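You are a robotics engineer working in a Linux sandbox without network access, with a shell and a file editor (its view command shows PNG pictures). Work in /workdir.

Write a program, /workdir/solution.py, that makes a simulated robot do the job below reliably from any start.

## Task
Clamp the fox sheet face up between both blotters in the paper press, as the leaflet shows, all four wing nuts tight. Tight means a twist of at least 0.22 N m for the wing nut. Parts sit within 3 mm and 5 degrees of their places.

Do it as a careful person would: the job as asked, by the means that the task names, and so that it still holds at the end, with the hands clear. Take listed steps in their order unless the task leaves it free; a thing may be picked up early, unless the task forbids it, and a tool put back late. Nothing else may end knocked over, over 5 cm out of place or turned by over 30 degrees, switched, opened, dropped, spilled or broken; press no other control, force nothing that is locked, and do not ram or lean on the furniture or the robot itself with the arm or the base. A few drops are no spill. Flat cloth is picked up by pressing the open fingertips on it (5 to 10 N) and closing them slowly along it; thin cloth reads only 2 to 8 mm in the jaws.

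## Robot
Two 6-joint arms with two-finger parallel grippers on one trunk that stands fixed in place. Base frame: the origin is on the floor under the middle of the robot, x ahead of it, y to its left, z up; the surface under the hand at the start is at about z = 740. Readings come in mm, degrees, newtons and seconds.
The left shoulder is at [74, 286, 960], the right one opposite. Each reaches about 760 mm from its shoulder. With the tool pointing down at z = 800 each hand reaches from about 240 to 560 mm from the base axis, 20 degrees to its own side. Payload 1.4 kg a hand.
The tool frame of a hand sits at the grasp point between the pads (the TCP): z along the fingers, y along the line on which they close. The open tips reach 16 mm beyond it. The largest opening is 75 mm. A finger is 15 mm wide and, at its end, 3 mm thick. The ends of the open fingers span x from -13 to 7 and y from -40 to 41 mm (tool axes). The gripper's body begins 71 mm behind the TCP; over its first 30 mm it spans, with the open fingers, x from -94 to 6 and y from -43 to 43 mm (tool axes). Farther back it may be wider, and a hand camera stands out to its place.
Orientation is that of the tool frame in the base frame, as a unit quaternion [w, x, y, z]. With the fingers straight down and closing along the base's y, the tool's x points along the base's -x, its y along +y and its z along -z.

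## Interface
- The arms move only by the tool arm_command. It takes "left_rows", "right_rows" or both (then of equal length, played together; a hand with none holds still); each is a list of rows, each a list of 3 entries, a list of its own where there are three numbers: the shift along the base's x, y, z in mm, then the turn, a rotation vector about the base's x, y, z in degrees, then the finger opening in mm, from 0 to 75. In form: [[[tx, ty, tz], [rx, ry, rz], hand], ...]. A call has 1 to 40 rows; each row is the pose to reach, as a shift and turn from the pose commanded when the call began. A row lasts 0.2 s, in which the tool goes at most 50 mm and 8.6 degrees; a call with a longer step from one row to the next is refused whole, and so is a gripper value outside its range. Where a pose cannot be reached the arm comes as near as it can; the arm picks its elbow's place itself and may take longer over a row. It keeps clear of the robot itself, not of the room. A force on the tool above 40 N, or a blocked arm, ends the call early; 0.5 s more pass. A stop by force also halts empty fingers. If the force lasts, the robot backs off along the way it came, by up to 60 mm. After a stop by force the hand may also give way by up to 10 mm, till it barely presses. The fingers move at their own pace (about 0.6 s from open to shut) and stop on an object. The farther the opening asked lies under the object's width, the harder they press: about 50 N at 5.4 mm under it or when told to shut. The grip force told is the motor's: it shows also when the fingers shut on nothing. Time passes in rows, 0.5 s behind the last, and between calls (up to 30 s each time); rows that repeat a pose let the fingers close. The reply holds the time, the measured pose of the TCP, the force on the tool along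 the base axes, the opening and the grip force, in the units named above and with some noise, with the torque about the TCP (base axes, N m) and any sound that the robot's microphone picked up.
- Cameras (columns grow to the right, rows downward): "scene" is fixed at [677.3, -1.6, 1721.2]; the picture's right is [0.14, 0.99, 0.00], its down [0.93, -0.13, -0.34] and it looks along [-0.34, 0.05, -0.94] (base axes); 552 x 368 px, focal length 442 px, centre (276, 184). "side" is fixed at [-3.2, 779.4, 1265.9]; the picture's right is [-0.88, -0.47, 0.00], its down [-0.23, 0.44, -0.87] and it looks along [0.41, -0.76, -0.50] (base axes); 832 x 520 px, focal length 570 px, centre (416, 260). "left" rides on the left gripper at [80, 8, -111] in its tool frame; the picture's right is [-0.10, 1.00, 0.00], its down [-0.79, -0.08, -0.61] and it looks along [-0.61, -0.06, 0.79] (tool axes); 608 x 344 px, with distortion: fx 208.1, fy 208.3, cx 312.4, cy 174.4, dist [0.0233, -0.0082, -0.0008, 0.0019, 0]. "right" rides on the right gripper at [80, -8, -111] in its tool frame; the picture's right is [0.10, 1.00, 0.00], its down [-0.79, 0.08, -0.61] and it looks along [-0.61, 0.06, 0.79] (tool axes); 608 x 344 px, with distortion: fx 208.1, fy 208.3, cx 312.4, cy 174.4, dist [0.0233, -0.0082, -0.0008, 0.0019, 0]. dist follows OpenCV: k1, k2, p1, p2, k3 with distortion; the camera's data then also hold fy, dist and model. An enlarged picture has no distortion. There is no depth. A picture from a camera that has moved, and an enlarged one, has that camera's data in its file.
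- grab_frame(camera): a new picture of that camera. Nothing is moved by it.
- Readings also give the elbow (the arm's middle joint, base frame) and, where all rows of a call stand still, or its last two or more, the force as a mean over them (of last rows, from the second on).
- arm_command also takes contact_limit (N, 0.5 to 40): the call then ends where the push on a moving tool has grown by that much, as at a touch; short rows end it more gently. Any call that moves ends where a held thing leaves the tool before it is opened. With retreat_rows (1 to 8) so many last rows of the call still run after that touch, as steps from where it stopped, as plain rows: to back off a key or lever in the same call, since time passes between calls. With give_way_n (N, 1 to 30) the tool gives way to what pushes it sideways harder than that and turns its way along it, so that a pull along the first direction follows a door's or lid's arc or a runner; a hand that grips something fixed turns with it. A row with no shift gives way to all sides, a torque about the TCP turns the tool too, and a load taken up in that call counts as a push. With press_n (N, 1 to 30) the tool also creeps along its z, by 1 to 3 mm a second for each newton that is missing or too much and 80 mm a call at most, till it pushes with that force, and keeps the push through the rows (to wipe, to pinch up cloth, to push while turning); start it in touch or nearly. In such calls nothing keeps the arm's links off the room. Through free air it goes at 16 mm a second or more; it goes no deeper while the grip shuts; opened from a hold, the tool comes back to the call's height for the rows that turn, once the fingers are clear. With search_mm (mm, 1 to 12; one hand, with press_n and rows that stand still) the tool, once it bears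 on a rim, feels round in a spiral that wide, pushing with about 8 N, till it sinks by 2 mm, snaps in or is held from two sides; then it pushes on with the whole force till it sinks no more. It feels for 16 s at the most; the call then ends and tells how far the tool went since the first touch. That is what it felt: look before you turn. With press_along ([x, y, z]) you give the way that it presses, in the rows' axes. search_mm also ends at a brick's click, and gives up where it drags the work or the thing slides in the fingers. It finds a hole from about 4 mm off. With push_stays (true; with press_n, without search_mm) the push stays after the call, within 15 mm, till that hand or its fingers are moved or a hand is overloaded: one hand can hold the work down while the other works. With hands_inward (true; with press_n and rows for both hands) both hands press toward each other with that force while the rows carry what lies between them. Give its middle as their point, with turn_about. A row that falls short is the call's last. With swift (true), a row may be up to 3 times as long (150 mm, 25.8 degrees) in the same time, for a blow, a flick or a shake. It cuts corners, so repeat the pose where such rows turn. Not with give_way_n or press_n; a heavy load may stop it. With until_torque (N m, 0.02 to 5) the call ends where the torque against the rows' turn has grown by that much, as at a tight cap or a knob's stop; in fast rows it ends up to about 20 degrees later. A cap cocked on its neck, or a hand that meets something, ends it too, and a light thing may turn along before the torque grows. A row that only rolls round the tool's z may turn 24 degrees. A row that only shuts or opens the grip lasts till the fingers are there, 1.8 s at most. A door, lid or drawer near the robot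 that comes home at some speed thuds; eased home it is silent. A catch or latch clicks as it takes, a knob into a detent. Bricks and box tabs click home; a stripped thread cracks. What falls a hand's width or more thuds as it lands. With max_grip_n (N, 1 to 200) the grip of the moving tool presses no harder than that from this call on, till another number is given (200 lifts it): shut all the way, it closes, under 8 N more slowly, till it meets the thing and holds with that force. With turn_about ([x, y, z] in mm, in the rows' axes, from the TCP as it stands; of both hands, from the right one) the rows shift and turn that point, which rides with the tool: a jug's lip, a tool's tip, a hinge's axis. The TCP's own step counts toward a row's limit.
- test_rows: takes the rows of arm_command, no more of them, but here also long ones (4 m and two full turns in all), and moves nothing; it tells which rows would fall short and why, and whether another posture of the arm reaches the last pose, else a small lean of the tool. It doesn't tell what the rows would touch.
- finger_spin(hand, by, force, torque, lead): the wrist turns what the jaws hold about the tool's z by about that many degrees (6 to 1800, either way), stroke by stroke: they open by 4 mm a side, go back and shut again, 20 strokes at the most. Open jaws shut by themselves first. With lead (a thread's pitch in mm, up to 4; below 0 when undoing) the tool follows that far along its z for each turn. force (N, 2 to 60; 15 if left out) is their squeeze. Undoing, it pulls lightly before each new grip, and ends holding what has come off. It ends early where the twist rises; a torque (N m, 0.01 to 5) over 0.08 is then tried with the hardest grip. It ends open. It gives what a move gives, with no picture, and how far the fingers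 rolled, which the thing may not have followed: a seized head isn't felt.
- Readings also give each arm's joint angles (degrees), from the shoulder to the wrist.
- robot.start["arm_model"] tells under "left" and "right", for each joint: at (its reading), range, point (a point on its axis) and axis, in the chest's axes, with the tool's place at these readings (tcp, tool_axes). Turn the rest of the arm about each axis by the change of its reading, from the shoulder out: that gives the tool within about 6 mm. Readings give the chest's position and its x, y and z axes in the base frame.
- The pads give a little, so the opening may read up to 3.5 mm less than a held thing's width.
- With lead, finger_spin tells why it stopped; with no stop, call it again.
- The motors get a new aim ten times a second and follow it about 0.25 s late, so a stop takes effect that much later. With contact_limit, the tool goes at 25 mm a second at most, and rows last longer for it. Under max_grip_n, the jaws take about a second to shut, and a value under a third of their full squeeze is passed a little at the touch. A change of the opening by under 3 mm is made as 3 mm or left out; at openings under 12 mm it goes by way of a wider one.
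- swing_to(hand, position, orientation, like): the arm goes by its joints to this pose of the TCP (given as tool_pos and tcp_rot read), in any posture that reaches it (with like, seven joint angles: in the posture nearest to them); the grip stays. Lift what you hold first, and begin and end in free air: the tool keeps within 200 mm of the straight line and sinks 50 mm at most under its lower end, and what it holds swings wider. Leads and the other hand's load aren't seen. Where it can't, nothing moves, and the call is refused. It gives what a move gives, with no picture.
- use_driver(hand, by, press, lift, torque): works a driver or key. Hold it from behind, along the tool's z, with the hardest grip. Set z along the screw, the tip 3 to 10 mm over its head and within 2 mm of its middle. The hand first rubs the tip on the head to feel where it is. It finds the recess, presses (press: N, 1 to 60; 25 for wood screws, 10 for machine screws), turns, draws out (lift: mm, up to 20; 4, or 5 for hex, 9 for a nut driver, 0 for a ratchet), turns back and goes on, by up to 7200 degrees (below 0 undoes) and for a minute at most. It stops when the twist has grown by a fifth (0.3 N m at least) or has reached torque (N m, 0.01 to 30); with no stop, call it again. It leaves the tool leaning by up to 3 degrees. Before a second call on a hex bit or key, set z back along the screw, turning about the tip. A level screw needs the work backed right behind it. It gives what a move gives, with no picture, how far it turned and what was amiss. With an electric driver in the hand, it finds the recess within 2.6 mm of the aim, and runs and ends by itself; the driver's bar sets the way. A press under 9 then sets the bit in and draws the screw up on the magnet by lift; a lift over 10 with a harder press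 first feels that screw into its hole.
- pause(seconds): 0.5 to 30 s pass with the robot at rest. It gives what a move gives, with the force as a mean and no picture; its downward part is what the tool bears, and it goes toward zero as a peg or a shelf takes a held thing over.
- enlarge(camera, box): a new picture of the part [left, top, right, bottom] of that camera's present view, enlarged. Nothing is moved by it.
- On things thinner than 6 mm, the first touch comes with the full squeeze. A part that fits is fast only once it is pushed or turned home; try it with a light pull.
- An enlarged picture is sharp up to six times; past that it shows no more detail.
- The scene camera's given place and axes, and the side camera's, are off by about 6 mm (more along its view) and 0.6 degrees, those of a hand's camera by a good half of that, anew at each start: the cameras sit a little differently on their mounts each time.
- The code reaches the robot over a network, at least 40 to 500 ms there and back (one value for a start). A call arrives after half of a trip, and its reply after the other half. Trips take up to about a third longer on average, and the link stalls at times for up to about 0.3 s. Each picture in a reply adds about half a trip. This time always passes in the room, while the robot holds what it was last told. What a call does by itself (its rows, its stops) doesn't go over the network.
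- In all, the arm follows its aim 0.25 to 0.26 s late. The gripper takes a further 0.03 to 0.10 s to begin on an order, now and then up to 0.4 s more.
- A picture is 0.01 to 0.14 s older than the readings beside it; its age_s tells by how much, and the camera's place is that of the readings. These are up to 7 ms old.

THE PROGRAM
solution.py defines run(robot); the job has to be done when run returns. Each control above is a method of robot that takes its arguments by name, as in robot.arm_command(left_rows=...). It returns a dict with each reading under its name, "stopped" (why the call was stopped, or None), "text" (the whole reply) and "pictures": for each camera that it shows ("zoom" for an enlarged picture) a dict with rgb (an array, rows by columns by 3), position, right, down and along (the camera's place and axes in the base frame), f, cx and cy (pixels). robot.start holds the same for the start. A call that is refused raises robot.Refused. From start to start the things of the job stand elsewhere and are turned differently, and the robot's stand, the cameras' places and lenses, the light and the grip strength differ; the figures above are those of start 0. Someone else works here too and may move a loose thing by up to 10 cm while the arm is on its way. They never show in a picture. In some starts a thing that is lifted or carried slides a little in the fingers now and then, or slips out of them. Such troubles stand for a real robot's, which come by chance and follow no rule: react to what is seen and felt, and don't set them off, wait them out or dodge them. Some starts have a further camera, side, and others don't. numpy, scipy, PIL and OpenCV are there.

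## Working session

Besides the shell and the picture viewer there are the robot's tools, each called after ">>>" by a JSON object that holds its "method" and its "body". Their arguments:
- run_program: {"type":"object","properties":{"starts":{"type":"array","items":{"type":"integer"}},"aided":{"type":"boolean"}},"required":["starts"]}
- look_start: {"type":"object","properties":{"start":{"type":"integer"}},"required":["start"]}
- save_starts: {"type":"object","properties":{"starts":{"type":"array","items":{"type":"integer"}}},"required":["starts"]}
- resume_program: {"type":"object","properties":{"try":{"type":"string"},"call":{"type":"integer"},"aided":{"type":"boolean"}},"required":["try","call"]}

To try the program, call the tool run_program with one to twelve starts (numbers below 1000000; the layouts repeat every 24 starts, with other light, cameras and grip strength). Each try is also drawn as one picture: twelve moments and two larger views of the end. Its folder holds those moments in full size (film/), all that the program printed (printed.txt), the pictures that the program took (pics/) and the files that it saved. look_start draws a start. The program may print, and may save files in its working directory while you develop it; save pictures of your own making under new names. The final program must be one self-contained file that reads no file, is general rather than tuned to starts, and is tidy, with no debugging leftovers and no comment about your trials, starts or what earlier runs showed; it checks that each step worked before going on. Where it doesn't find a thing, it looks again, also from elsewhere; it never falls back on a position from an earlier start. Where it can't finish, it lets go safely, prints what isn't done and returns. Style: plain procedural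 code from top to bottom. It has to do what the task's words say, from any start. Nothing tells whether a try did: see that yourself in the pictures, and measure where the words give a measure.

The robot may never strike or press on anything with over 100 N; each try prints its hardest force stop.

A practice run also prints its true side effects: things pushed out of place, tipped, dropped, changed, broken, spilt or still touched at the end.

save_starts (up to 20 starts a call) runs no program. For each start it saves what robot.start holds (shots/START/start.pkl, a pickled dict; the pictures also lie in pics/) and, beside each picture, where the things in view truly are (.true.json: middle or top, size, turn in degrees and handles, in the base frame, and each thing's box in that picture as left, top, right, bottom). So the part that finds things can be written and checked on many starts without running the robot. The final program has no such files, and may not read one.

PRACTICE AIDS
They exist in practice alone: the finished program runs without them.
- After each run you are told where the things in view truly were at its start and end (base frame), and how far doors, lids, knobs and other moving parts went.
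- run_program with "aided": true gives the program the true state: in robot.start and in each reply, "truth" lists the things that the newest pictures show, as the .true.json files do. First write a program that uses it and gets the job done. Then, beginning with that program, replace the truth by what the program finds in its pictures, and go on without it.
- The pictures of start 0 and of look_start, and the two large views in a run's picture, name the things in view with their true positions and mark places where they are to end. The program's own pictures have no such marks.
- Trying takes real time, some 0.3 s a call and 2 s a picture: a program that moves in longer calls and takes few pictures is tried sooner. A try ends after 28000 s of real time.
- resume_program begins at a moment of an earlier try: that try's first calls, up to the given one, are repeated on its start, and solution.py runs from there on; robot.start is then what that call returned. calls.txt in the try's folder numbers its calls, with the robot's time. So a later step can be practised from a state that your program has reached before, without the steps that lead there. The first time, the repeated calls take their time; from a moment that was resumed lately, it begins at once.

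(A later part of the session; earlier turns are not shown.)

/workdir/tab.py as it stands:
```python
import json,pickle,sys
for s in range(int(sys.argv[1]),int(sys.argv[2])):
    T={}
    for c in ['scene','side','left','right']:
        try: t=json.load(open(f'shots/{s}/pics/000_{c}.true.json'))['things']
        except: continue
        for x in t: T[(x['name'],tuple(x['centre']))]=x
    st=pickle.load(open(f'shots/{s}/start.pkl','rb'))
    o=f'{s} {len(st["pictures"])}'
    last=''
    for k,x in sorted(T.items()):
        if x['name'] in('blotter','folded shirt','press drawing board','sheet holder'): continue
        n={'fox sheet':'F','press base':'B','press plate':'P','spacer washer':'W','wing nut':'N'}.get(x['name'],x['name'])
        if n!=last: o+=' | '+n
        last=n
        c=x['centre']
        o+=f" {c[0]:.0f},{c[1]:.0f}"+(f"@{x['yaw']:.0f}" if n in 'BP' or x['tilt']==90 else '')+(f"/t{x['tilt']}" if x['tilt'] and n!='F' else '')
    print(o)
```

```bash
cd /workdir && cat src/j_small.py src/k_nuts.py
```

```text
# ---------------------------------------------------------------- washers and nuts in the hand

# With this lean the wrist stands over the fingertips, so the arm hardly moves as they turn.
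SPIN_LEAN = 11


def lies_flat(part):
    return tilt_of(part.T) < 14


def underside(kind):
    return kind.middle[2] - kind.half[2]


def grip_size(part):
    """The part's width where it is gripped, and the opening with which the fingers come."""
    if part.kind is WASHER:
        return 22, 36
    return (16, 30) if lies_flat(part) else (39.5, 54)


def grip_pose(part, turn, lean):
    """The tool round a washer, the hub of a standing nut or the wing tips of a lying one."""
    T = part.T
    if lies_flat(part):
        bottom = apply(T, underside(part.kind) * Z)
        return tips_round(bottom + 4 * Z, pointing_down(heading(T[:3, 0]) + turn, lean), bottom[2])
    if part.kind is WASHER:
        return tips_round(apply(T, 3 * Z), pointing_down(heading(T[:3, 2]) + turn, lean), max(BOARD_Z, T[2, 3] - 9))
    level = apply(T, np.vstack(NUT.body))[:, 2].min()
    return tips_round(apply(T, 12 * Z), pointing_down(heading(T[:3, 0]) + 90 + turn, lean), level)


def roomiest(arm, choices, opening, skip, lift=45):
    """Of the choices (tool pose, yaw), the room to spare and the yaw of the best; the wrist is rather left straight."""
    rated = []
    for T, yaw in choices:
        room = min(15, room_for(arm, T, opening, skip, lift=lift))
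        rated.append((room - abs(joints_for(arm, T)[0][5]) / 200 + whim() * (room > 4), room, yaw))
    return max(rated)[1:]


def best_grip(arm, part, lean, original=None):
    """The room to spare and the turn of the best grip with this lean; a part may be a stand-in for its original."""
    turns = range(0, 360, 20) if part.kind is WASHER and lies_flat(part) else (0, 180)
    return roomiest(arm, [(grip_pose(part, turn, lean), turn) for turn in turns], grip_size(part)[1], [name_of(original or part)])


def pick_small(arm, part, turn, lean):
    """Takes a washer or a nut, unless the hand's camera shows it lying otherwise than was thought; tells which."""
    width, opening = grip_size(part)
    travel(arm, shifted(grip_pose(part, turn, lean), 42 * Z), opening)
    if not look_at(arm, part, 18):
        return False
    above = shifted(grip_pose(part, turn, lean), (np.ptp(apply(part.T, np.vstack(part.kind.body))[:, 2]) + 4) * Z)
    checked(glide(arm, above))
    settle(arm, above, 1.2)
    if not look_at(arm, part, 6):
        checked(rise(arm, 25))
        return False
    T = grip_pose(part, turn, lean)
    bear_down(arm, T)
    log("down", between(T, tool_pose(arm)), arm.force)  # DEV
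    if tool_pose(arm)[2, 3] > T[2, 3] + 4:
        raise Trouble("the fingers did not get down beside the part")
    take_hold(arm, part, width)
    carry(arm, inv(T) @ part.T)
    checked(send(arm, [forward(arm, arm.q)]))
    checked(rise(arm, 35))
    return True


def in_tool_axes(arm, view):
    back = inv(tool_pose(arm))
    return SimpleNamespace(**{**vars(view), "T": back @ view.T, "screens": [apply(back, body) for body in view.screens]})


def see_hold(arm, view):
    """Measures how the small part lies in the hand; that it has sunk or tipped is believed only where it is plain."""
    view, kind = in_tool_axes(arm, view), arm.held.kind
    hold, found = best_fit(view, kind, [shifted(arm.hold, x * X) for x in (0, 2, -2, -5)], 2.5, [4, 0.3, 0.02, 0.05, 0.05, 3], 0.75)
    sunk, sunk_fit = best_fit(view, kind, [hold, shifted(hold, [-2, 0, 3])], 2.5, [4, 0.3, 2, 0.05, 0.05, 3], max(0.7, found))
    tipped, tipped_fit = best_fit(view, kind, [sunk], 2.5, [4, 0.3, 2, 0.05, 8, 3])
    show("hold", view, hold[:3, 3], found, sunk[:3, 3], sunk_fit, between(arm.hold, tipped)[4], tipped_fit)  # DEV
    if abs(sunk[2, 3] - hold[2, 3]) > 2 and sunk_fit > found + 0.03:
        hold, found = sunk, sunk_fit
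    if abs(between(hold, tipped)[4]) > 3 and tipped_fit > found + 0.1:
        hold, found = tipped, tipped_fit
    if found < 0.4:
        raise Trouble("the part is no longer in the hand as it was")
    carry(arm, hold)


# ---------------------------------------------------------------- putting parts on the studs

def new_seats():
    """For each stud, in crosswise order: the parts on it, and how far its nut has come."""
    return [SimpleNamespace(index=i, washer=None, nut=None, down=False, tight=False) for i in (0, 2, 1, 3)]


def stud_tip(seat, base=None):
    return apply(job.base if base is None else base, STUDS[seat.index] + STUD_HEIGHT * Z)


def bare_length(seat):
    return STUD_HEIGHT - stack_height(3) - PLATE_THICK - (8 if seat.washer else 0)


def bare_stud(seat):
    """The stud as far as it shows, in axes at its tip."""
    length = bare_length(seat)
    marks = [circle(-length * Z, 11, 40) + (dark_inside,)] if seat.washer else []
    return make_kind([np.vstack([cylinder(4, -length, -1), circle(0 * Z, 3, 32)[0]])], steely, any_edge, 0.8, marks)


def on_stud(seat, yaw, lean, base=None):
    """The tool pose in which the hand holds a part that is all the way down on the stud."""
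    bottom = stud_tip(seat, base) - bare_length(seat) * Z
    return tips_round(bottom + 4 * Z, pointing_down(yaw, lean), bottom[2])


def names_at(seat):
    return ["stud%d" % seat.index] + [name_of(part) for part in (seat.washer, seat.nut) if part]


def best_approach(arm, seat, lean):
    """The room to spare and the yaw with which a washer is best put on this stud."""
    yaws = heading(stud_tip(seat) - arm.root) + np.arange(-100, 101, 20)
    return roomiest(arm, [(on_stud(seat, yaw, lean), yaw) for yaw in yaws], 36, names_at(seat), 60)


def find_stud(view, seat, tip, reach):
    T, found = locate(view, bare_stud(seat), [flat(*tip)], reach, [reach, reach, 0.4, 0.01, 0.01, 0.01])
    show("stud", view, T[:3, 3] - tip, found)  # DEV
    if found < 0.4:
        raise Trouble("a stud is not where it was seen")
    return T[:3, 3]


def see_stud(arm, seat, tip, reach):
    """Measures in one picture the part in the hand and the stud below it; returns the stud's tip."""
    body = np.vstack(arm.held.kind.body)
    view = hand_view(arm, np.vstack([apply(tool_pose(arm) @ arm.hold, body), tip, tip - 20 * Z]), reach + 6)
    see_hold(arm, view)
    view.screens += [apply(tool_pose(arm) @ arm.hold, piece) for piece in arm.held.kind.body]
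    return find_stud(view, seat, tip, reach)


def holding_over(arm, tip, yaw, gap):
    """The tool pose that holds the part level and its underside gap mm over the tip."""
    R = inv(arm.hold)[:3, :3]
    T = flat(*tip + (gap - underside(arm.held.kind)) * Z, yaw - heading(-R[:, 0]))
    return T @ inv(arm.hold)


def gap_over(arm, tip):
    return apply(tool_pose(arm) @ arm.hold, underside(arm.held.kind) * Z) - tip


def landing(arm, tip):
    """How far from the tip the held part comes down when the arm dips."""
    gap = gap_over(arm, tip)
    return (gap + (gap[2] + 0.5) * dip_way(arm))[:2]


def line_up(arm, seat, tip, yaw, aside):
    """Aims the held part, from just above, at the stud, guided by the hand's camera; returns the stud's tip."""
    hover = shifted(holding_over(arm, tip, yaw, 0), -7 * dip_way(arm))
    checked(glide(arm, hover, speed=10))
    for _ in range(4):
        if not 3 < gap_over(arm, tip)[2] < 11 or np.hypot(*landing(arm, tip)) > 4:
            settle(arm, shifted(holding_over(arm, tip, yaw, 0), -7 * dip_way(arm)), 3, 3)
        trim(arm, lambda: landing(arm, tip) - aside)
        tip = see_stud(arm, seat, tip, 3)
        log("lined", landing(arm, tip), gap_over(arm, tip)[2])  # DEV
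        if np.hypot(*landing(arm, tip) - aside) < 0.7:
            break
    return tip


def touch_downs(arm, seat, yaw):
    """Lets the held part down on the stud, again and again with a slightly other aim; yields the stud's tip."""
    travel(arm, holding_over(arm, stud_tip(seat), yaw, 28))
    tip = see_stud(arm, seat, stud_tip(seat), 18)
    for ahead, across in ((0, 0), (0, 0), (1.3, 0), (-1.3, 0), (0, 1.3), (0, -1.3)):
        tip = line_up(arm, seat, tip, yaw, (rot(Z, yaw) @ [ahead, across, 0])[:2])
        dip(arm, gap_over(arm, tip)[2] + 10)
        log("touch", gap_over(arm, tip), arm.force)  # DEV
        yield tip
        checked(rise(arm, 10 - gap_over(arm, tip)[2], 5))
    raise Trouble("a washer or a nut does not go on its stud")


def washer_place(seat, tip):
    return flat(*tip - (bare_length(seat) - 4) * Z)


def washer_is_on(view, seat, tip):
    """Whether the view shows a washer lying round this stud, which had none."""
    place = washer_place(seat, tip)
    view.screens.append(apply(flat(*tip), cylinder(4.5, 4 - bare_length(seat), 0)))
    T, found = best_fit(view, WASHER, [place], 3, [2, 2, 0.05, 0.05, 0.05, 0.05])
    show("seated", view, between(place, T), found)  # DEV
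    return found > 0.45 and np.linalg.norm(between(place, T)[:2]) < 4


def fit_washer(arm, seat, yaw):
    for tip in touch_downs(arm, seat, yaw):
        if gap_over(arm, tip)[2] > -4:
            push(arm, -4 * Z)
        if gap_over(arm, tip)[2] < -4:
            break
    checked(glide(arm, holding_over(arm, tip, yaw, 2 - bare_length(seat)), speed=5))
    washer = arm.held
    let_go(arm, 36)
    checked(rise(arm, 35))
    if not washer_is_on(hand_view(arm, washer_place(seat, tip)[:3, 3], 28), seat, tip):
        raise Trouble("a washer did not stay on its stud")
    washer.T, washer.state, seat.washer = washer_place(seat, stud_tip(seat)), "on", washer


# ---------------------------------------------------------------- wing nuts

PITCH, NUT_OPENING = 1.25, 56
# The nuts are first left this far over their washers, so that none of them tips the plate.
SLACK = 0.9
TIGHT_TORQUE = 0.36


def middle_yaw(arm, point):
    """The yaw of the hand over the point at which the wrist can turn equally far both ways."""
    outward = heading(point - arm.root)
    return outward - joints_for(arm, round_hub(point, outward))[0][5]


def spin_room(arm, seat, base=None):
    """The room to spare that the arm has for half-turn strokes at this stud."""
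    outward, room = heading(stud_tip(seat, base) - arm.root), 99
    for turn in (0, 90, -90, 45, -45):
        T = on_stud(seat, outward + turn, SPIN_LEAN, base)
        room = min(room, joints_for(arm, shifted(T, 40 * Z))[1], joints_for(arm, T)[1])
        if room < 0 or room_for(arm, T, NUT_OPENING, ["stud", "part", "base", "plate", "handle"], lift=40) < 0:
            return -1
    return room


def spinners(seat):
    """The arms that can turn a nut on this stud, the one with the most room first."""
    rated = [(spin_room(arm, seat), arm) for arm in job.arms]
    return [arm for room, arm in sorted(rated, key=lambda r: -r[0]) if room > 0]


def round_hub(bottom, yaw):
    """The tool pose with the fingers round the hub of a nut whose underside is at this point."""
    return tips_round(bottom + 6 * Z, pointing_down(yaw, SPIN_LEAN), bottom[2] + 3)


def swing(arm, T, axis, degrees, speed=25, **options):
    """Takes the tool from T round the upright line through the point axis."""
    poses = [turned(T, axis, Z, a) for a in np.linspace(0, degrees, int(abs(degrees) / 12) + 2)[1:]]
    return glide(arm, *poses, speed=speed, **options)


def see_nut(arm, seat, foot, gap, yaws):
    """Measures a nut on its stud: the middle of the washer's top, the gap between them and the wings' heading."""
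    view = hand_view(arm, [foot - 8 * Z, foot + 30 * Z], 28)
    nut, found = locate(view, NUT, [flat(*foot + gap * Z, yaw) for yaw in yaws], 12, [10, 10, 0.02, 0.02, 0.02, 8])
    own = SimpleNamespace(**{**vars(view), "screens": view.screens + [apply(nut, piece) for piece in NUT.body]})
    under = flat(*nut[:2, 3], foot[2] - 4)
    away = unit((foot - view.T[:3, 3]) * [1, 1, 0])
    rim = make_kind(WASHER.body, darkness, dark_inside, 1)
    washer, washer_fit = best_fit(own, rim, [shifted(under, d * away) for d in (0, 3, -3, 6, -6)], 3,
                                  [5, 5, 0.02, 0.02, 0.02, 0.02], 0.7)
    show("washer", own, washer[:3, 3] - foot, washer_fit)  # DEV
    foot, sight = apply(washer, 4 * Z), nut[:3, 3] - view.T[:3, 3]
    gap = nut[2, 3] - foot[2] + sight[2] * ((foot - nut[:3, 3]) @ away) / (sight @ away)
    nut, found = best_fit(view, NUT, [pose(nut[:3, :3], foot + gap * Z)], 1.5, [0.1, 0.1, 3, 0.02, 0.02, 5])
    show("nut", view, nut[2, 3] - foot[2], heading(nut[:3, 0]), found)  # DEV
    if found < 0.2 or washer_fit < 0.35 or not -3 < nut[2, 3] - foot[2] < 11:
        raise Trouble("a nut does not stand on its stud as it should")
    gap = max(0, nut[2, 3] - foot[2])
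    seat.nut.T = flat(*stud_tip(seat) + (gap - bare_length(seat)) * Z, heading(nut[:3, 0]))
    return foot, gap, heading(nut[:3, 0])


def check_studs():
    """Looks with the fixed camera whether a washer or a nut has stayed on a stud or has left it."""
    for seat in job.seats:
        tip = stud_tip(seat)
        view = scene_view(tip, 40)
        rings = np.array([circle(tip + 10 * Z, radius, 48)[0] for radius in (11, 13, 15, 17)])
        brass = brassy(sample(view.image, project(view, rings))).reshape(8, -1).mean(0).max()
        show("census", view, seat.index, brass)  # DEV
        if not seat.washer and washer_is_on(view, seat, tip):
            seat.washer = new_part(WASHER, washer_place(seat, tip), "on")
            job.washers.append(seat.washer)
        elif seat.washer and not seat.nut and brass > 0.25:
            seat.nut = new_part(NUT, flat(*tip - 3 * Z), "on")
            job.nuts.append(seat.nut)
        elif seat.nut and not seat.down and brass < 0.1:
            seat.nut.state, seat.nut = "loose", None


def start_nut(arm, seat):
    """Sets the held nut on the stud, gives it half a turn and tries with a light pull that the thread has taken."""
    yaw = middle_yaw(arm, stud_tip(seat)) + 90
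    for tip in touch_downs(arm, seat, yaw):
        checked(swing(arm, holding_over(arm, tip, yaw, -9), tip, -180, 18))
        checked(glide(arm, holding_over(arm, tip, yaw - 180, 7), speed=4))
        log("pull", gap_over(arm, tip), arm.force)  # DEV
        if gap_over(arm, tip)[2] < 2.5 and arm.force[2] < -2.5:
            break
        checked(glide(arm, holding_over(arm, tip, yaw - 180, 12), speed=4))
        checked(swing(arm, holding_over(arm, tip, yaw - 180, 12), tip, 180))
    checked(send(arm, [forward(arm, arm.q)]))
    seat.nut = arm.held
    let_go(arm, NUT_OPENING, "on")


def wings_at(arm, foot, wings):
    """The yaw that lines the fingers up with the wings, and how far the wrist can turn on from there."""
    middle = middle_yaw(arm, foot)
    ahead = 18 + wrap(wings - middle - 18, 180)
    return middle + ahead, ahead + 108


def come_to_nut(arm, seat):
    """Brings the open fingers to a nut on its stud and measures it."""
    foot = stud_tip(seat) - bare_length(seat) * Z
    gap, wings = seat.nut.T[2, 3] - foot[2], heading(seat.nut.T[:3, 0])
    if np.linalg.norm(tool_pose(arm)[:3, 3] - foot) > 45:
        travel(arm, shifted(round_hub(foot + gap * Z, wings_at(arm, foot, wings)[0]), 26 * Z), NUT_OPENING)
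    return see_nut(arm, seat, foot, gap, wings + np.arange(0, 180, 15))


def shut_round(arm, T, width):
    """Shuts the fingers at T on a hub or a stud; goes higher where they meet the washer and lower where they miss."""
    opening = arm.opening
    for _ in range(4):
        settle(arm, T, 1.5, 3)
        gap = fingers(arm, 0)
        log("hub", between(T, tool_pose(arm))[:3], gap)  # DEV
        if width - 4 < gap < width + 2:
            return T
        fingers(arm, opening)
        T = shifted(T, (tool_pose(arm)[2, 3] - T[2, 3] + (3 if gap > width else -3)) * Z)
        checked(glide(arm, T, speed=5))
    raise Trouble("the fingers did not close on a nut or a stud as they should")


def take_hub(arm, bottom, yaw):
    """Turns the open fingers round the stud to the yaw and shuts them on the nut's hub."""
    T, here, outward = round_hub(bottom, yaw), tool_pose(arm), heading(bottom - arm.root)
    start = outward + wrap(heading(-here[:3, 0]) - outward)
    height = (here[2, 3] - T[2, 3]) * (here[2, 3] - T[2, 3] > 8)
    if abs(yaw - start) > 3:
        checked(swing(arm, shifted(round_hub(bottom, start), height * Z), bottom, yaw - start))
    if height:
        checked(glide(arm, T, speed=10))
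    return shut_round(arm, T, 16)


def turn_nut(arm, bottom, wings, degrees, torque, speed):
    """Turns a nut in strokes by the degrees or up to the torque; tells whether the torque stopped it."""
    while degrees > 20:
        yaw, travel_left = wings_at(arm, bottom, wings)
        stroke = min(degrees, 180, travel_left)
        reply = swing(arm, take_hub(arm, bottom, yaw), bottom, -stroke, speed, until_torque=torque)
        log("stroke", stroke, wrap(yaw - heading(-tool_pose(arm)[:3, 0]) - 90) + 90, arm.torque[2], arm.gap, reply["stopped"])  # DEV
        fingers(arm, NUT_OPENING)
        if reply["stopped"]:
            regain(arm)
            return True
        bottom, wings, degrees = bottom - stroke * PITCH / 360 * Z, yaw - stroke + 1, degrees - stroke
    return False


def run_down(arm, seat):
    """Turns a started nut down until it is close over its washer."""
    for _ in range(5):
        foot, gap, wings = come_to_nut(arm, seat)
        degrees = (gap - SLACK) / PITCH * 360
        seat.down = degrees < 90
        if seat.down:
            break
        turn_nut(arm, foot + gap * Z, wings, min(degrees, 1260), 0.2, 25)
    checked(rise(arm, 35))
    if not seat.down:
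        raise Trouble("a nut does not run down")


def tighten(arm, seat):
    """Turns a nut by half a turn at the most; tells whether it got tight and how far it went."""
    foot, gap, wings = come_to_nut(arm, seat)
    tight = turn_nut(arm, foot + gap * Z, wings, 180, TIGHT_TORQUE, 7.5)
    went = (wings - see_nut(arm, seat, foot, gap, wings + np.arange(0, 180, 15))[2] + 10) % 180 - 10
    log("TIGHTEN", seat.index, gap, tight, went)  # DEV
    checked(rise(arm, 35))
    return tight, went
```

```bash
cd /workdir && cat src/l_moving.py src/m_steps.py; cat build.py ed.py
```

```text
# ---------------------------------------------------------------- moving things to where the arms can work

# The larger this is, in square mm, the later the towed press swings in behind its stud.
SWING_LAG = 36000


def see_press(guesses, reach):
    """Measures with the fixed camera where the closed press stands, which is near one of the guessed bases."""
    plates = [base @ inv(job.base) @ job.plate.T for base in guesses]
    view = scene_view([apply(T, corners(PRESS)) for T in plates], reach + 15)
    T, found = best_fit(view, PLATE, nudged(best_overlaps(view, PLATE, plates, reach)[0]), 5, [30, 30, 0.02, 0.02, 0.02, 5], 0.8)
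    show("press", view, between(plates[0], T), found)  # DEV
    if found < 0.45:
        raise Trouble("the press is not where it was")
    press_is_at(levelled(levelled(T, job.plate.T[2, 3]) @ inv(job.plate.T) @ job.base, BASE_Z))


def leading_seat(shift):
    return max(job.seats, key=lambda seat: stud_tip(seat) @ shift)


def towed(shift):
    """Where the base ends when its leading stud is drawn along by the shift: it swings in behind that stud."""
    seat, base = leading_seat(shift), job.base
    for _ in range(5):
        tip = stud_tip(seat, base)
        swing_in = np.degrees(np.cross(tip - base[:3, 3], shift / 5)[2] / SWING_LAG)
        base = shifted(turned(base, tip, Z, swing_in), shift / 5)
    return base


def off_path(target, points):
    """How far the points lie from the ground that the press may sweep on its way to the target."""
    way = between(job.base, target)
    return np.min([box_distance(twisted(job.base, share * way * [1, 1, 1, 1, 1, turn]), (*PRESS, 200), points)
                   for share in np.linspace(0, 1, 10) for turn in (0.3, 1.5)], axis=0)


def within_one_reach(base, spare):
    seats = sorted(job.seats, key=lambda seat: -stud_tip(seat, base)[0])
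    return any(all(spin_room(arm, seat, base) > spare for seat in seats) for arm in job.arms)


def working_place():
    """The nearest place for the press where one hand can turn all four nuts."""
    if within_one_reach(job.base, 6 if job.home is None else 2):
        return job.base
    rack = apply(job.rack, along_sides(corners((50, 70)), 6)[0])
    shifts = sorted(itertools.product(range(-200, 41, 10), range(-105, 361, 15), [0]), key=lambda d: np.hypot(1.2 * d[0], d[1]))
    bases = [towed(np.array(shift, float)) for shift in shifts if np.hypot(*shift[:2]) > 24]
    for inset, spare in ((72, 15), (58, 12), (45, 9), (40, 7), (32, 5)):
        for base in bases:
            if (over_board(base[:3, 3], -inset) and within_one_reach(base, spare)
                    and off_path(base, rack).min() > min(10, off_path(job.base, rack).min() - 3)):
                return base
    raise Trouble("there is no place where a hand reaches all four studs")


def haul(arm, way, weight=0.0):
    """Slides the gripped press along the twist, bearing this weight, and lets go; tells how far the hand came.

    The pull that this takes is learnt from how far the soft arm falls short.
    """
    start, length, share = tool_pose(arm), np.linalg.norm(way[:2]) + 0.01, 0.0
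    pull = 2 * unit(way[:3])
    for _ in range(int(length / 25) + 8):
        goal = twisted(start, way * min(share + 30 / length, 1))
        arm.burden = -pull - weight * Z
        checked(glide(arm, goal, speed=6))
        share = between(start, tool_pose(arm))[:2] @ way[:2] / length ** 2
        log("haul", share * length, pull[:2], between(goal, tool_pose(arm)), arm.force)  # DEV
        if (1 - share) * length < 3 or arm.adrift:
            break
        pull = pull + 0.09 * between(tool_pose(arm), goal)[:3] * [1, 1, 0]
        pull = pull * min(1, 16 / np.linalg.norm(pull))
    arm.burden = 0 * Z
    checked(send(arm, joint_rows(arm, [arm.q], 8)))
    come = between(start, tool_pose(arm)) * [1, 1, 0, 0, 0, 1]
    let_go(arm, NUT_OPENING, "laid")
    checked(rise(arm, 45))
    park(arm)
    return come


def take_stud(arm, seat, yaw):
    if seat.nut:
        foot, gap, wings = come_to_nut(arm, seat)
        return take_hub(arm, foot + gap * Z, wings_at(arm, foot, wings)[0])

    def round_stud(tip):
        return tips_round(tip - 4 * Z, pointing_down(yaw, SPIN_LEAN), tip[2] - 0.75 * bare_length(seat))

    tip = stud_tip(seat)
    travel(arm, shifted(round_stud(tip), 22 * Z), 36)
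    tip = find_stud(hand_view(arm, [tip, tip - 20 * Z], 26), seat, tip, 18)
    checked(glide(arm, shifted(round_stud(tip), 14 * Z), round_stud(tip), speed=8))
    return shut_round(arm, round_stud(tip), 8)


def tow_press(target):
    """Draws the press along by a stud, so that nothing rubs on the sheets, which are not clamped yet."""
    seat = leading_seat(between(job.base, target)[:3])
    shift, options = stud_tip(seat, target) - stud_tip(seat), []
    for arm, turn in itertools.product(job.arms, range(-80, 81, 20)):
        yaw = heading(stud_tip(seat) - arm.root) + turn
        T = on_stud(seat, yaw, SPIN_LEAN)
        room = min(room_for(arm, T, NUT_OPENING, names_at(seat)), joints_for(arm, shifted(T, shift + 40 * Z))[1], 12)
        options.append((room - abs(turn) / 100, arm, yaw))
    room, arm, yaw = max(options, key=lambda o: o[0])
    if room < 0:
        raise Trouble("no hand can draw the press to where it is wanted")
    log("TOW", arm.name, seat.index, shift, between(job.base, target), room)  # DEV
    job.home = job.base if job.home is None else job.home
    take_stud(arm, seat, yaw)
    guess = towed(haul(arm, np.r_[shift, 0, 0, 0])[:3])
    see_press([turned(guess, stud_tip(seat, guess), Z, a) for a in (0, 4, -4, 8, -8, 12, -12, 16, -16)], 16)
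    rel("blotter", "press plate")  # DEV


def plan_slide(target):
    """The arm and the grip on the handle with which the press can be slid to the target."""
    options, skip = [], ["handle", "plate", "stud", "base"] + [name_of(part) for part in press_parts()]
    for arm, (grip, lean) in itertools.product(job.arms, handle_grips()):
        ends = [job.plate.T @ grip, target @ inv(job.base) @ job.plate.T @ grip]
        room = room_along(arm, ends + [shifted(T, 45 * Z) for T in ends])
        if (room > 1 and posture_ok(arm, ends[0], HANDLE_OPENING, 1, skip[:2])
                and posture_ok(arm, ends[1], HANDLE_OPENING, 5, skip)):
            options.append((min(room, 24) - abs(lean) / 4, arm, grip))
    if not options:
        raise Trouble("no hand can slide the press to where it is wanted")
    return max(options, key=lambda o: o[0])[1:]


def slide_press(target):
    """Slides the clamped press by its handle, with a part of its weight taken off the board."""
    arm, grip = plan_slide(target)
    log("SLIDE", arm.name, grip[:3, 2], between(job.base, target))  # DEV
    plate = job.plate.T
    take_handle(arm, grip)
    come = haul(arm, between(job.base, target), 4)
    job.plate.T = plate
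    see_press(swivelled(twisted(job.base, come), (0, 4, -4)), 20)
    rel("blotter", "press plate")  # DEV


def setting_down(kind, hold, R, spot):
    """The tool pose, turned as R, in which the held part or the fingers just touch the spot."""
    T = pose(R, spot - R @ apply(hold, kind.middle))
    lowest = np.vstack([apply(T @ hold, np.vstack(kind.body)), apply(T, TIP_CORNERS)])[:, 2].min()
    return shifted(T, (spot[2] - lowest) * Z)


def righting_lean(hold, wanted=0):
    """The lean in which the hand holds the part most nearly at the wanted tilt, and by how much it misses that."""
    miss, lean = min((abs(tilt_of(pose(pointing_down(0, lean), 0 * Z) @ hold) - wanted), lean) for lean in range(-28, 45, 3))
    return lean, miss


def free_spots(part, near, target):
    """Places on the board with room for the fingers and off the press's way, nearest to the point first."""
    grid = itertools.product(np.arange(30 - BOARD[0], 120, 20), np.arange(30 - BOARD[1], BOARD[1] - 29, 20), [0])
    spots = apply(job.board, list(grid))
    room = clearances(np.c_[spots + 8 * Z, np.zeros(len(spots))][:, None], ["table", "board", name_of(part)]).min(0)
    spots = spots[(room > 42) & (off_path(target, spots) > 52)]
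    return spots[np.argsort(np.linalg.norm(spots - near, axis=1))]


def ways_to_take(part, righting, original=None):
    """Arm, turn, lean and the lean for setting down, for all grips on a part; the best first.

    A nut that has tipped beyond its side is righted in steps, from one way of resting to the next.
    """
    options, tilt = [], tilt_of(part.T)
    wanted, allowed = (0, 35) if tilt < 105 else (85, 12) if tilt < 150 else (118, 12)
    for arm, lean in itertools.product(job.arms, range(-25, 45, 6)):
        for turn in [best_grip(arm, part, lean)[1]] if lies_flat(part) else (0, 180):
            T = grip_pose(part, turn, lean)
            later, miss = righting_lean(inv(T) @ part.T, wanted) if righting else (lean, 0)
            room = room_for(arm, T, grip_size(part)[1], [name_of(original or part)]) if miss < allowed else 0
            if room > 0:
                rating = min(room, 8) - miss / 2 - (abs(lean - 8) + abs(later - 8)) / 12 + whim()
                options.append((rating, arm, turn, lean, later))
    return [option[1:] for option in sorted(options, key=lambda o: -o[0])]


def plan_setting_down(arm, part, hold, lean, takers, target):
    """The tool pose that sets the part on a free spot: upright for one of the takers, else ready for righting."""
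    near = np.mean([hand.root * [1, 1, 0] + [330, 0, BOARD_Z] for hand in [arm] + takers[:1]], axis=0)
    for spot in free_spots(part, near, target)[:40]:
        for turn in (0, 30, -30, 60, -60, 90, -90):
            T = setting_down(part.kind, hold, pointing_down(heading(spot - arm.root) + turn, lean), spot)
            if room_for(arm, T, grip_size(part)[1], [name_of(part)]) < 3:
                continue
            laid = SimpleNamespace(kind=part.kind, T=T @ hold)
            if tilt_of(laid.T) > 40:
                if ways_to_take(laid, True, part):
                    return T
                continue
            laid.T = levelled(laid.T, spot[2] - underside(part.kind))
            if not takers or any(best_grip(taker, laid, SPIN_LEAN, part)[0] > 4 for taker in takers):
                return T
    return None


def set_down(arm, T):
    part = arm.held
    travel(arm, shifted(T, 35 * Z))
    settle(arm, shifted(T, 35 * Z), 3, 2)
    bear_down(arm, T, 2)
    let_go(arm, min(75, arm.gap + 16))
    checked(rise(arm, 40))
    look_at(arm, part, 14)


def move_small(parts, takers, target):
    """Brings one of the washers or nuts to a free spot off the press's way, if it can be upright and to a taker."""
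    for righting, wanted in ((True, takers), (True, []), (False, [])):
        for part in parts:
            if lies_flat(part) and wanted is not takers:
                continue
            for arm, turn, lean, later in ways_to_take(part, righting)[:12]:
                hold = inv(grip_pose(part, turn, lean)) @ part.T
                T = plan_setting_down(arm, part, hold, later, wanted, target)
                if T is not None:
                    log("MOVE", arm.name, part.T[:3, 3], tilt_of(part.T), turn, lean, later, T[:3, 3])  # DEV
                    if pick_small(arm, part, turn, lean):
                        set_down(arm, T)
                    return
    raise Trouble("no hand can move a loose part to a better place")


# ---------------------------------------------------------------- the steps of the job

def loose(parts):
    return [part for part in parts if part.state == "loose"]


def in_the_way(target):
    """The loose parts that the press would meet on its way to the target."""
    if np.linalg.norm(between(job.base, target)) < 1:
        return []
    return [part for part in loose(job.washers + job.nuts) if off_path(target, part.T[:3, 3]) < 16 + part.kind.half[0]]


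def plan_washer(target):
    """The best way to bring a flat washer straight to a bare stud, or None; those in the press's way go first."""
    options, first = [], [name_of(part) for part in in_the_way(target)]
    for arm, lean in itertools.product(job.arms, (SPIN_LEAN, 0, 22)):
        takes = [best_grip(arm, part, lean) + (part,) for part in loose(job.washers) if lies_flat(part)]
        puts = [best_approach(arm, seat, lean) + (seat,) for seat in job.seats if not seat.washer]
        for (take_room, turn, part), (put_room, yaw, seat) in itertools.product(takes, puts):
            if take_room > 0 and put_room > 3:
                rating = min(take_room, put_room, 8) - abs(lean - SPIN_LEAN) / 6 + 20 * (name_of(part) in first) + whim()
                options.append((rating, arm, part, turn, lean, seat, yaw))
    return max(options, key=lambda o: o[0])[1:] if options else None


def bring_press():
    """Looks afresh at the press's way to its working place; clears a part off that way, or else tows the press."""
    survey()
    target = working_place()
    if in_the_way(target):
        move_small(in_the_way(target), [], target)
    elif target is not job.base:
        tow_press(target)


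def put_washers():
    for _ in range(20):
        bare = [seat for seat in job.seats if not seat.washer]
        if not bare:
            rel("blotter", "press plate", "spacer washer"); snapshot("washers")  # DEV
            return
        if not loose(job.washers):
            raise Trouble("a washer was not found")
        target = working_place()
        option = plan_washer(target)
        takers = [arm for arm in job.arms if any(best_approach(arm, seat, SPIN_LEAN)[0] > 3 for seat in bare)]
        if option:
            arm, part, turn, lean, seat, yaw = option
            log("WASHER", arm.name, part.T[:3, 3], turn, lean, seat.index, yaw)  # DEV
            if pick_small(arm, part, turn, lean):
                fit_washer(arm, seat, yaw)
        elif target is job.base or takers and (in_the_way(target) or not all(map(lies_flat, loose(job.washers)))):
            first = [name_of(part) for part in in_the_way(target)]
            move_small(sorted(loose(job.washers), key=lambda w: (name_of(w) not in first, lies_flat(w))), takers, target)
        else:
            bring_press()
    raise Trouble("the washers are not all on")


def plan_nut():
    """The best way to bring a standing nut straight to a stud that has none, or None."""
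    options = []
    for seat in job.seats:
        for arm in [] if seat.nut else spinners(seat):
            for part in filter(lies_flat, loose(job.nuts)):
                room, turn = best_grip(arm, part, SPIN_LEAN)
                if room > 0:
                    rating = min(room, 6) + min(spin_room(arm, seat), 10) / 2 - part.T[1, 3] / 1000 + whim()
                    options.append((rating, arm, part, turn, seat))
    return max(options, key=lambda o: o[0])[1:] if options else None


def bring_nut(bare):
    """Starts a nut on a stud or, where none lies ready for that, moves one to where it can be taken to the bare one."""
    option = plan_nut()
    if option:
        arm, part, turn, seat = option
        log("NUT", arm.name, part.T[:3, 3], turn, seat.index)  # DEV
        if pick_small(arm, part, turn, SPIN_LEAN):
            start_nut(arm, seat)
    else:
        move_small(sorted(loose(job.nuts), key=lambda nut: -nut.T[1, 3] - 30 * whim()), spinners(bare), job.base)


def put_nuts():
    for _ in range(30):
        target = working_place()
        started = [seat for seat in job.seats if seat.nut and not seat.down]
        bare = [seat for seat in job.seats if not seat.nut]
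        if target is not job.base:
            bring_press()
        elif started:
            arms = spinners(started[0])
            run_down(min(arms, key=lambda arm: np.linalg.norm(tool_pose(arm)[:3, 3] - stud_tip(started[0]))), started[0])
            snapshot("down%d" % sum(seat.down for seat in job.seats))  # DEV
        elif not bare:
            return
        elif not loose(job.nuts):
            raise Trouble("a nut was not found")
        else:
            bring_nut(bare[0])
    raise Trouble("the nuts are not all on")


def tighten_nuts():
    """Goes round crosswise until none of the nuts gives any more at the full twist."""
    firm = 0
    for seat in job.seats * 9:
        arms = spinners(seat)
        if not arms:
            bring_press()
            continue
        tight, went = tighten(max(arms, key=lambda arm: arm.side), seat)
        firm = 0 if not tight else firm + 1 if went < 12 else 1
        rel("press plate", "wing nut", "press base")  # DEV
        if firm == 4:
            snapshot("tight")  # DEV
            return
    raise Trouble("the nuts are not all tight")


def return_press():
    for shift, turn in ((5, 3), (8, 5), (20, 10)):
        way = between(job.base, job.base if job.home is None else job.home)
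        if np.linalg.norm(way[:2]) < shift and abs(way[5]) < turn:
            return
        slide_press(job.home)
    raise Trouble("the press is not back at its place")


def calibrate_arms():
    for arm in job.arms:
        if not arm.calibrated:
            calibrate(arm)
    snapshot("cal")  # DEV


# ---------------------------------------------------------------- recovery

def put_away(arm):
    """Sets a held washer or nut down on a free spot."""
    part = arm.held
    checked(rise(arm, 35))
    T = plan_setting_down(arm, part, arm.hold, righting_lean(arm.hold)[0], [], job.base)
    if T is None:
        raise Trouble("there is no free spot for the part in the hand")
    set_down(arm, T)


def on_a_stud(part, T):
    """Whether the part is a nut that is so low over a stud that its thread may have taken."""
    return part.kind is NUT and any(np.linalg.norm(T[:3, 3] - stud_tip(seat) + 8 * Z) < 14 for seat in job.seats)


def make_safe(arm):
    """Relaxes the arm, sets down what it holds, except a sheet, and takes the hand clear."""
    part = arm.held
    arm.burden = arm.burden * Z * (not job.closed)
    note(job.robot.pause(seconds=1))
    if arm.adrift:
        regain(arm)
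    send(arm, joint_rows(arm, [against_friction(arm, arm.q, arm.q)], 8))
    if any(part is sheet for sheet in job.sheets):
        checked(rise(arm, 30))
        return
    if part is job.plate and arm.gap > 12 and not job.closed:
        put_plate_back(arm)
    elif part and part is not job.plate and arm.gap > 8 and not on_a_stud(part, tool_pose(arm) @ arm.hold):
        put_away(arm)
    release(arm)


def release(arm):
    """Opens the hand where it is and takes it up where it is near anything."""
    arm.burden = 0 * Z
    let_go(arm, max(arm.opening, arm.gap + 20))
    if job.closed:
        job.plate.T, job.plate.state = plate_place(), "laid"
    if clearance(arm_balls(arm, arm.q, arm.opening)) < 25:
        rise(arm, 40)


def lower_load(arm):
    """Lowers what the hand holds until it is just over whatever is beneath."""
    for _ in range(4):
        glide(arm, shifted(tool_pose(arm), -max(0, clearance(tool_balls(tool_pose(arm), arm.opening, arm.load))) * Z), speed=8)


def withdraw(arm):
    """Lets go safely of anything that the hand still holds and folds the arm away."""
    for action in (make_safe, lower_load, release):
        try:
            if arm.held or arm.opening < 10:
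                action(arm)
        except (Trouble, job.robot.Refused) as trouble:
            print("While letting go: %s." % trouble)
    try:
        park(arm)
    except (Trouble, job.robot.Refused) as trouble:
        print("The %s arm is not folded away: %s." % (arm.name, trouble))


def progress():
    return job.stacked + job.closed + sum(bool(seat.washer) + bool(seat.nut) + seat.down for seat in job.seats)


def whim():
    """A random amount for rating a choice; it grows with the setbacks since the last progress, so other ways get tried."""
    return 2.5 * job.setbacks * job.chance.random() if job.setbacks and progress() <= job.reached else 0.0


def attempt(step):
    """Runs a step; after trouble it makes the hands safe, looks round anew and goes on with the step."""
    job.setbacks, job.reached = 0, progress()
    while True:
        try:
            if job.troubled:
                for arm in job.arms:
                    make_safe(arm)
                survey()
                job.troubled = False
            return step()
        except (Trouble, job.robot.Refused) as trouble:
            log("TROUBLE", step.__name__, repr(trouble)); snapshot("trouble%d" % job.calls)  # DEV
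            job.setbacks = 1 if progress() > job.reached else job.setbacks + 1
            job.troubled, job.reached = True, max(job.reached, progress())
            if job.setbacks == 8:
                raise Trouble(str(trouble))


def start_job(robot):
    job.robot = robot
    job.robot = Spy(robot)  # DEV
    job.arms = [make_arm("left"), make_arm("right")]
    note(robot.start)
    job.scene_pose = camera_pose(robot.start["pictures"]["scene"])
    job.sheets, job.plate = [new_part(kind, None, "racked") for kind, _, _ in SLOTS], new_part(PLATE, None)
    job.washers, job.nuts, job.seats = [], [], new_seats()
    job.base = job.home = None
    job.setbacks, job.chance = 0, np.random.default_rng(0)
    job.stacked, job.surveyed, job.closed, job.troubled = 0, False, False, False


STEPS = [(survey, "finding the parts"), (calibrate_arms, "calibrating the arms"), (stack_sheets, "laying the sheets"),
         (lay_plate, "laying the plate"), (survey, "finding the washers and nuts"),
         (put_washers, "putting on the washers"), (put_nuts, "putting on the nuts"),
         (tighten_nuts, "tightening the nuts"), (return_press, "sliding the press back to its place")]


def do_steps(steps):
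    for i, (step, _) in enumerate(steps):
        try:
            attempt(step)
        except Trouble as trouble:
            print("Not done: %s (%s)." % (", ".join(name for _, name in steps[i:]), trouble))
            return False
    return True


def run(robot):
    start_job(robot)
    if do_steps(STEPS):
        print("The press is loaded and its four nuts are tight.")
    for arm in job.arms:
        withdraw(arm)
import sys,glob,re
# usage: build.py [final | experiment file]
mode=sys.argv[1] if len(sys.argv)>1 else 'dev'
parts=sorted(glob.glob('/workdir/src/[a-z]_*.py'))
s=''.join(open(p).read() for p in parts)
if mode=='final':
    s=''.join(l for l in s.splitlines(True) if not l.rstrip().endswith('# DEV')).rstrip()+'\n'
else:
    s+=open('/workdir/src/dev.py').read()
    open('/workdir/lib.py','w').write(s)
    if mode!='dev': s+=open(mode).read()
open('/workdir/solution.py','w').write(s)
compile(s,'solution.py','exec')
import re
def sub(f,a,b,n=1):
    f='/workdir/src/'+f
    s=open(f).read(); assert a in s,(f,a); open(f,'w').write(s.replace(a,b) if n==0 else s.replace(a,b,n))
def func(f,name,new):
    f='/workdir/src/'+f
    s=open(f).read()
    m=re.search(r'^def %s\(.*?(?=^\n\n(?:def |# -|[A-Z_]+ = )|\Z)'%name,s,re.S|re.M); assert m,(f,name)
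    tail=s[m.end():]
    new=new.strip('\n')
    open(f,'w').write(s[:m.start()]+(new+'\n'+(tail if tail else '\n\n') if new else tail[2:]))
```

```bash
cd /workdir && python3 build.py && cat t9.py | head -80; cat src/dev.py | head -120
```

```text
# dry run of the planners on all layouts
from off import *
import time,sys
def sim(s):
    setup(s);after_sheets();job.seats=new_seats();job.home=job.base
    job.plate.T=plate_place();job.plate.state='laid'
    ev=[]
    lib.log=lambda *a:None;lib.snapshot=lambda *a:None
    def pick(arm,part,turn,lean):
        T=grip_pose(part,turn,lean);arm.held=part;part.state='held';carry(arm,inv(T)@part.T);ev.append(arm.name[0].upper()+('w' if part.kind is WASHER else 'n')+('' if lean==11 else str(lean)));return True
    def fw(arm,seat,yaw):
        w=arm.held;w.T=flat(*stud_tip(seat)-(bare_length(seat)-4)*Z);w.state='on';seat.washer=w;arm.held=arm.load=None;ev[-1]+='>%d'%seat.index
    def sn(arm,seat):
        n=arm.held;n.T=flat(*stud_tip(seat)-9*Z);n.state='on';seat.nut=n;seat.down=True;arm.held=arm.load=None;ev[-1]+='>%d'%seat.index
    def sd(arm,T):
        p=arm.held;t=tilt_of(T@arm.hold);p.T=levelled(T@arm.hold,BOARD_Z-underside(p.kind));p.state='loose';arm.held=arm.load=None;ev[-1]+='~t%.0f'%t
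    def dp(t):
        ev.append("TOW(%.0f,%.0f,%.0f)"%tuple(between(job.base,t)[[0,1,5]]));press_is_at(t)
    lib.pick_small,lib.fit_washer,lib.start_nut,lib.set_down,lib.tow_press=pick,fw,sn,sd,dp
    t0=time.time()
    try:
        put_washers();put_nuts()
        if job.base is not job.home: ev.append("back "+plan_slide(job.home)[0].name)
    except Trouble as e: ev.append('TROUBLE '+str(e))
    print(s,' '.join(ev),'%.0fs'%(time.time()-t0),flush=True)
for s in map(int,sys.argv[1:]): sim(s)
# development aids
import pickle, time, os
np.set_printoptions(precision=2, suppress=True, linewidth=200)
_n = [0]
def log(*a):
    with open('log.txt', 'a') as f:
        print('[%.0f #%d]' % (getattr(job, 'now', 0), getattr(job, 'calls', 0)), *[('%.2f' % x if isinstance(x, (float, np.floating)) else x) for x in a], file=f)
def overlay(view):
    im = np.ascontiguousarray(view.image[:, :, ::-1].astype('u1'))
    v, uv, w, g = getattr(job, 'last_fit', (None,) * 4)
    if v is view:
        for p, gg, ww in zip(uv, g, w):
            if abs(p).max() < 5000: cv2.circle(im, (int(p[0]), int(p[1])), 1, (0, 255, 0) if gg > .3 else (0, 0, 255) if ww > .3 else (255, 0, 0), -1)
    return im
def show(name, view, *a, **extra):
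    _n[0] += 1
    os.makedirs('dbg', exist_ok=True)
    f = 'dbg/%03d_%s' % (_n[0], name)
    cv2.imwrite(f + '.jpg', overlay(view), [1, 88])
    pickle.dump(dict(rgb=view.image.astype('u1'), T=view.T, f=view.f, centre=view.centre, screens=view.screens, tools=[tool_pose(x) for x in job.arms], gaps=[x.gap for x in job.arms], **extra), open(f + '.pkl', 'wb'))
    log(f[4:], *a)
def load_view(f):
    d = pickle.load(open(f, 'rb'))
    return SimpleNamespace(image=d['rgb'].astype('f4'), **d)
class Spy:
    def __init__(s, r): s.r = r; s.start = r.start; s.Refused = r.Refused; job.calls = 0; job.truth = r.start.get('truth')
    def __getattr__(s, k):
        def call(**kw):
            job.calls += 1
            r = getattr(s.r, k)(**kw)
            job.now = r.get('time_s', getattr(job, 'now', 0))
            if r.get('truth'): job.truth = r['truth']
            odd = [l for l in r['text'].split('\n') if not l.startswith(('time_s', 'left_', 'right_', 'chest', 'left joints', 'right joints', 'taken')) and 'times; it has' not in l]
            if odd: log('   >>', k, ' | '.join(odd)[:400])
            return r
        return call
KINDS = dict(NUT=NUT, WASHER=WASHER, PLATE=PLATE, BLOTTER=BLOTTER, FOX=FOX)
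class _P(pickle.Pickler):
    def persistent_id(s, o):
        for k, v in KINDS.items():
            if o is v: return k
class _U(pickle.Unpickler):
    def persistent_load(s, k): return KINDS[k]
def snapshot(name):
    d = {k: v for k, v in vars(job).items() if k not in ('robot', 'last_fit')}
    with open('state_%s.pkl' % name, 'wb') as f: _P(f).dump((d, job.robot.start))
    log('snapshot', name)
def load_state(f):
    d, start = _U(open(f, 'rb')).load()
    vars(job).update(d)
    for a in job.arms: a.burden = getattr(a, 'burden', 0 * Z)
    for k, v in dict(setbacks=0, chance=np.random.default_rng(0), home=None, stacked=3, surveyed=True, troubled=False, closed=job.plate.state=='laid').items():
        if not hasattr(job, k): setattr(job, k, v)
    if not hasattr(job, 'seats'): job.seats = new_seats()
    return start
def restore(robot, f):
    start = load_state(f); calls = job.calls
    now = robot.start
    job.robot = Spy(robot); job.robot.start = start; job.calls = calls
    if 'left_tool_pos' in now: note(now)
def truth(name):
    return [t for t in job.truth if t['name'] == name]
def shot(name, cam, P, pad):
    if cam == 'side': v = enlarged('side', camera_pose(job.robot.start['pictures']['side']), P, pad)
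    elif cam == 'scene': v = scene_view(P, pad)
    else: v = hand_view(cam, P, pad)
    show(name, v); return v
def record(arm, part, options):
    with open('moves.pkl', 'ab') as f: pickle.dump((arm.name, np.array([inverse(arm, T)[0] for T in part]), arm.q, arm.held and arm.held.kind.half[0], arm.force, arm.torque, arm.gap, list(options)), f)
def rel(*names):
    if not job.truth: return
    job.robot.grab_frame(camera='scene')
    if not truth('press base'): return log('TRUE no base')
    b=truth('press base')[0]
    log('TRUE',b['centre'][:2],b['yaw'],[(t['name'][-5:],np.subtract(t['centre'],b['centre']).tolist(),wrap(t['yaw']-b['yaw'],180),t['tilt']) for name in names for t in truth(name) if t['tilt'] not in (88,92) and t is not b])

def resume(robot, name):
    import glob
    best = None
    for f in sorted(glob.glob('/workdir/runs/*/state_%s.pkl' % name))[::-1][:60]:
        d, _ = _U(open(f, 'rb')).load()
        miss = abs(d['now'] - robot.start['time_s'])
        if best is None or miss < best[0]: best = (miss, f)
        if miss < 1.2: break
    restore(robot, best[1]); log('RESUMED', best[1][14:], best[0])

def tr(name,near):
    job.robot.grab_frame(camera='scene')
    c=[t for t in job.truth if t['name']==name]
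    if not c: log('TRUE none',name);return
    t=min(c,key=lambda t:np.linalg.norm(np.subtract(t['centre'],near)))
    log('TRUE',t['name'],t['centre'],t.get('yaw'),t.get('tilt'))
    return t

def probe(arm, seat):
    foot, gap, wings = come_to_nut(arm, seat)
    take_hub(arm, foot, wings_at(arm, foot, wings)[0])
    q0 = arm.q.copy(); c0 = inverse(arm, arm.command)[0]; out = []
    for k in range(1, 30):
        T = turned(forward(arm, c0), forward(arm, q0)[:3, 3], Z, -1.2 * k)
        send(arm, [T, T, T])
        out.append((round(float(q0[5] - arm.q[5]), 1), round(float(arm.torque[2]), 2)))
        if arm.torque[2] > 0.6: break
    log('PROBE', seat.index, out)
    send(arm, [forward(arm, arm.q)]); fingers(arm, NUT_OPENING)
    log('PROBE went', wings - see_nut(arm, seat, foot, gap, wings + np.arange(0, 180, 15))[2])
    rise(arm, 35)
```

```bash
cd /workdir && sed -i 's/    lib.pick_small,lib.fit_washer/    lib.survey=lambda:None\n    lib.pick_small,lib.fit_washer/; s/job.home=job.base$/job.home=None;home=job.base/; s/press_is_at(t)$/job.home=home;press_is_at(t)/; s/if job.base is not job.home:/if job.home is not None:/' t9.py && timeout 560 python3 t9.py 8 10 11 13 15 19 20 2>&1 | cut -c1-220
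```

```text
8 Lw>2 Lw>1 TOW(-111,89,-1) Lw>0 Lw>3 Ln41~t21 Ln>0 Ln41~t21 Ln>2 Rn5~t0 Ln>1 Rn5~t0 Ln>3 back left 10s
10 Lw22>2 Lw>1 Lw~t0 TOW(-111,89,-1) Lw>0 Lw~t1 Lw>3 Ln>0 Rn5~t0 Ln>2 Rn5~t0 Ln>1 Ln5~t90 Ln>3 back left 12s
11 Lw>2 Lw>1 TROUBLE no hand can move a loose part to a better place 12s
13 Lw>2 Lw0>1 Lw22>0 TOW(-57,67,-5) Lw-25~t1 Lw>3 Rn>2 Rn41~t21 Ln>0 Ln41~t21 Ln>1 Rn5~t0 Ln>3 back left 8s
15 Lw>2 Lw>1 TOW(-102,122,-8) Lw>0 Lw>3 Rn>2 Ln>0 Rn5~t0 Ln>1 Rn-13~t33 Ln>3 back left 9s
19 Lw>2 Lw>1 Lw22>0 Lw-1~t16 TOW(-77,82,-5) Lw>3 Rn>2 Ln>0 Rn5~t0 Ln>1 Rn~t90 Rn5~t0 Ln>3 back left 14s
20 Lw>2 Lw>1 Lw22>0 TOW(-103,86,-2) Lw-1~t11 Lw>3 Rn>2 Ln>0 Rn-13~t33 Ln>1 Rn-13~t33 Ln>3 back left 13s
```

```bash
cd /workdir && python3 tab.py 11 12 | cut -c1-400; python3 tab.py 13 14 | cut -c1-400; cat off.py; ./lg2.sh 046_start59 'WASHER|MOVE|TROUBLE|TOW|reach' 2>&1 | head -30 | cut -c1-260; cat lg2.sh
```

```text
11 4 | F 483,-211 | B 458,0@-90 | P 470,355@163 | W 273,106/t38 274,48/t42 340,150 497,171 | N 320,-295@-64/t90 326,-346 326,-222 326,-160
13 4 | F 483,-111 | B 458,100@-90 | P 473,355@-90 | W 275,499/t32 285,427 306,54 474,229 | N 326,-246 326,-184 337,-82@178/t90 343,-129@-36/t90
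# offline job state from the saved truth
from lib import *
import json,glob,lib
class FR:
    Refused=Exception
def things(s):
    d={}
    for f in glob.glob(f'shots/{s}/pics/*.true.json'):
        t=json.load(open(f));th=t if isinstance(t,list) else t.get('things',t)
        for x in th: d[(x['name'],tuple(x['centre']))]=x
    return list(d.values())
def setup(s):
    job.truth=None;job.surveyed=True;job.home=None;job.setbacks=0;job.chance=np.random.default_rng(0)
    r=FR();r.start=pickle.load(open(f'shots/{s}/start.pkl','rb'));job.robot=r
    job.arms=[make_arm('left'),make_arm('right')];note(r.start)
    for a in job.arms: a.q=np.array([85*a.side,-5,5,-20,0,0.]);a.command=forward(a,a.q)
    job.scene_pose=camera_pose(r.start['pictures']['scene'])
    th=things(s);g=lambda n:[x for x in th if x['name']==n]
    h=dict(centre=np.add(g('fox sheet')[0]['centre'],[0,-49,0]),yaw=-90);job.board=flat(h['centre'][0]-45,h['centre'][1]+260,748,0)
    b=g('press base')[0];job.base=flat(*b['centre'][:2],BASE_Z,b['yaw']+90)
    job.base=job.base@flat(0,0,0,0 if b['size'][0]<b['size'][1] else 90)
    p=g('press plate')[0];job.plate=new_part(PLATE,flat(*p['centre'][:2],748,p['yaw']+(90 if p['size'][0]<p['size'][1] else 0)))
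    job.rack=flat(*h['centre'][:2],748,h['yaw']+90)
    job.sheets=[new_part(k,slot_pose(job.rack,i),'racked') for i,(k,_,_) in enumerate(SLOTS)]
    job.washers=[]
    for w in g('spacer washer'):
        c=np.array(w['centre']);T=flat(*c)
        if w.get('tilt',0)>10:
            l=apply(inv(job.board),c);ax=int(np.argmax(np.abs(l[:2])-BOARD));dn=job.board[:3,ax]*np.sign(l[ax])
            T=pose(rot(np.cross(Z,dn),w['tilt']),c)
        job.washers.append(new_part(WASHER,T))
    job.nuts=[]
    for n in g('wing nut'):
        c=n['centre']
        job.nuts.append(new_part(NUT,flat(c[0],c[1],748+8,n['yaw'])@pose(rot(X,-90),-10*Y) if n.get('tilt',0)>45 else flat(c[0],c[1],748,n['yaw'])))
lib.log=lambda *a:print(*[('%.1f'%x if isinstance(x,(float,np.floating)) else x) for x in a])
def after_sheets():
    for i,sh in enumerate(job.sheets): sh.T=sheet_places(i)[0];sh.state='laid'
== /workdir/runs/046_start59
#!/bin/bash
for d in /workdir/runs/$1*; do echo "== $d"; sed -n "/${3:-.}/,\$p" $d/log.txt | grep "$2" | sed -e 's/^\[[0-9]* //' -e "s/'//g" -e 's/\.0\([],)]\)/\1/g' -e 's/  */ /g' -e 's/, /,/g' | cut -c1-${4:-170}; grep -A40 Traceback $d/printed.txt | tail -1; done
```

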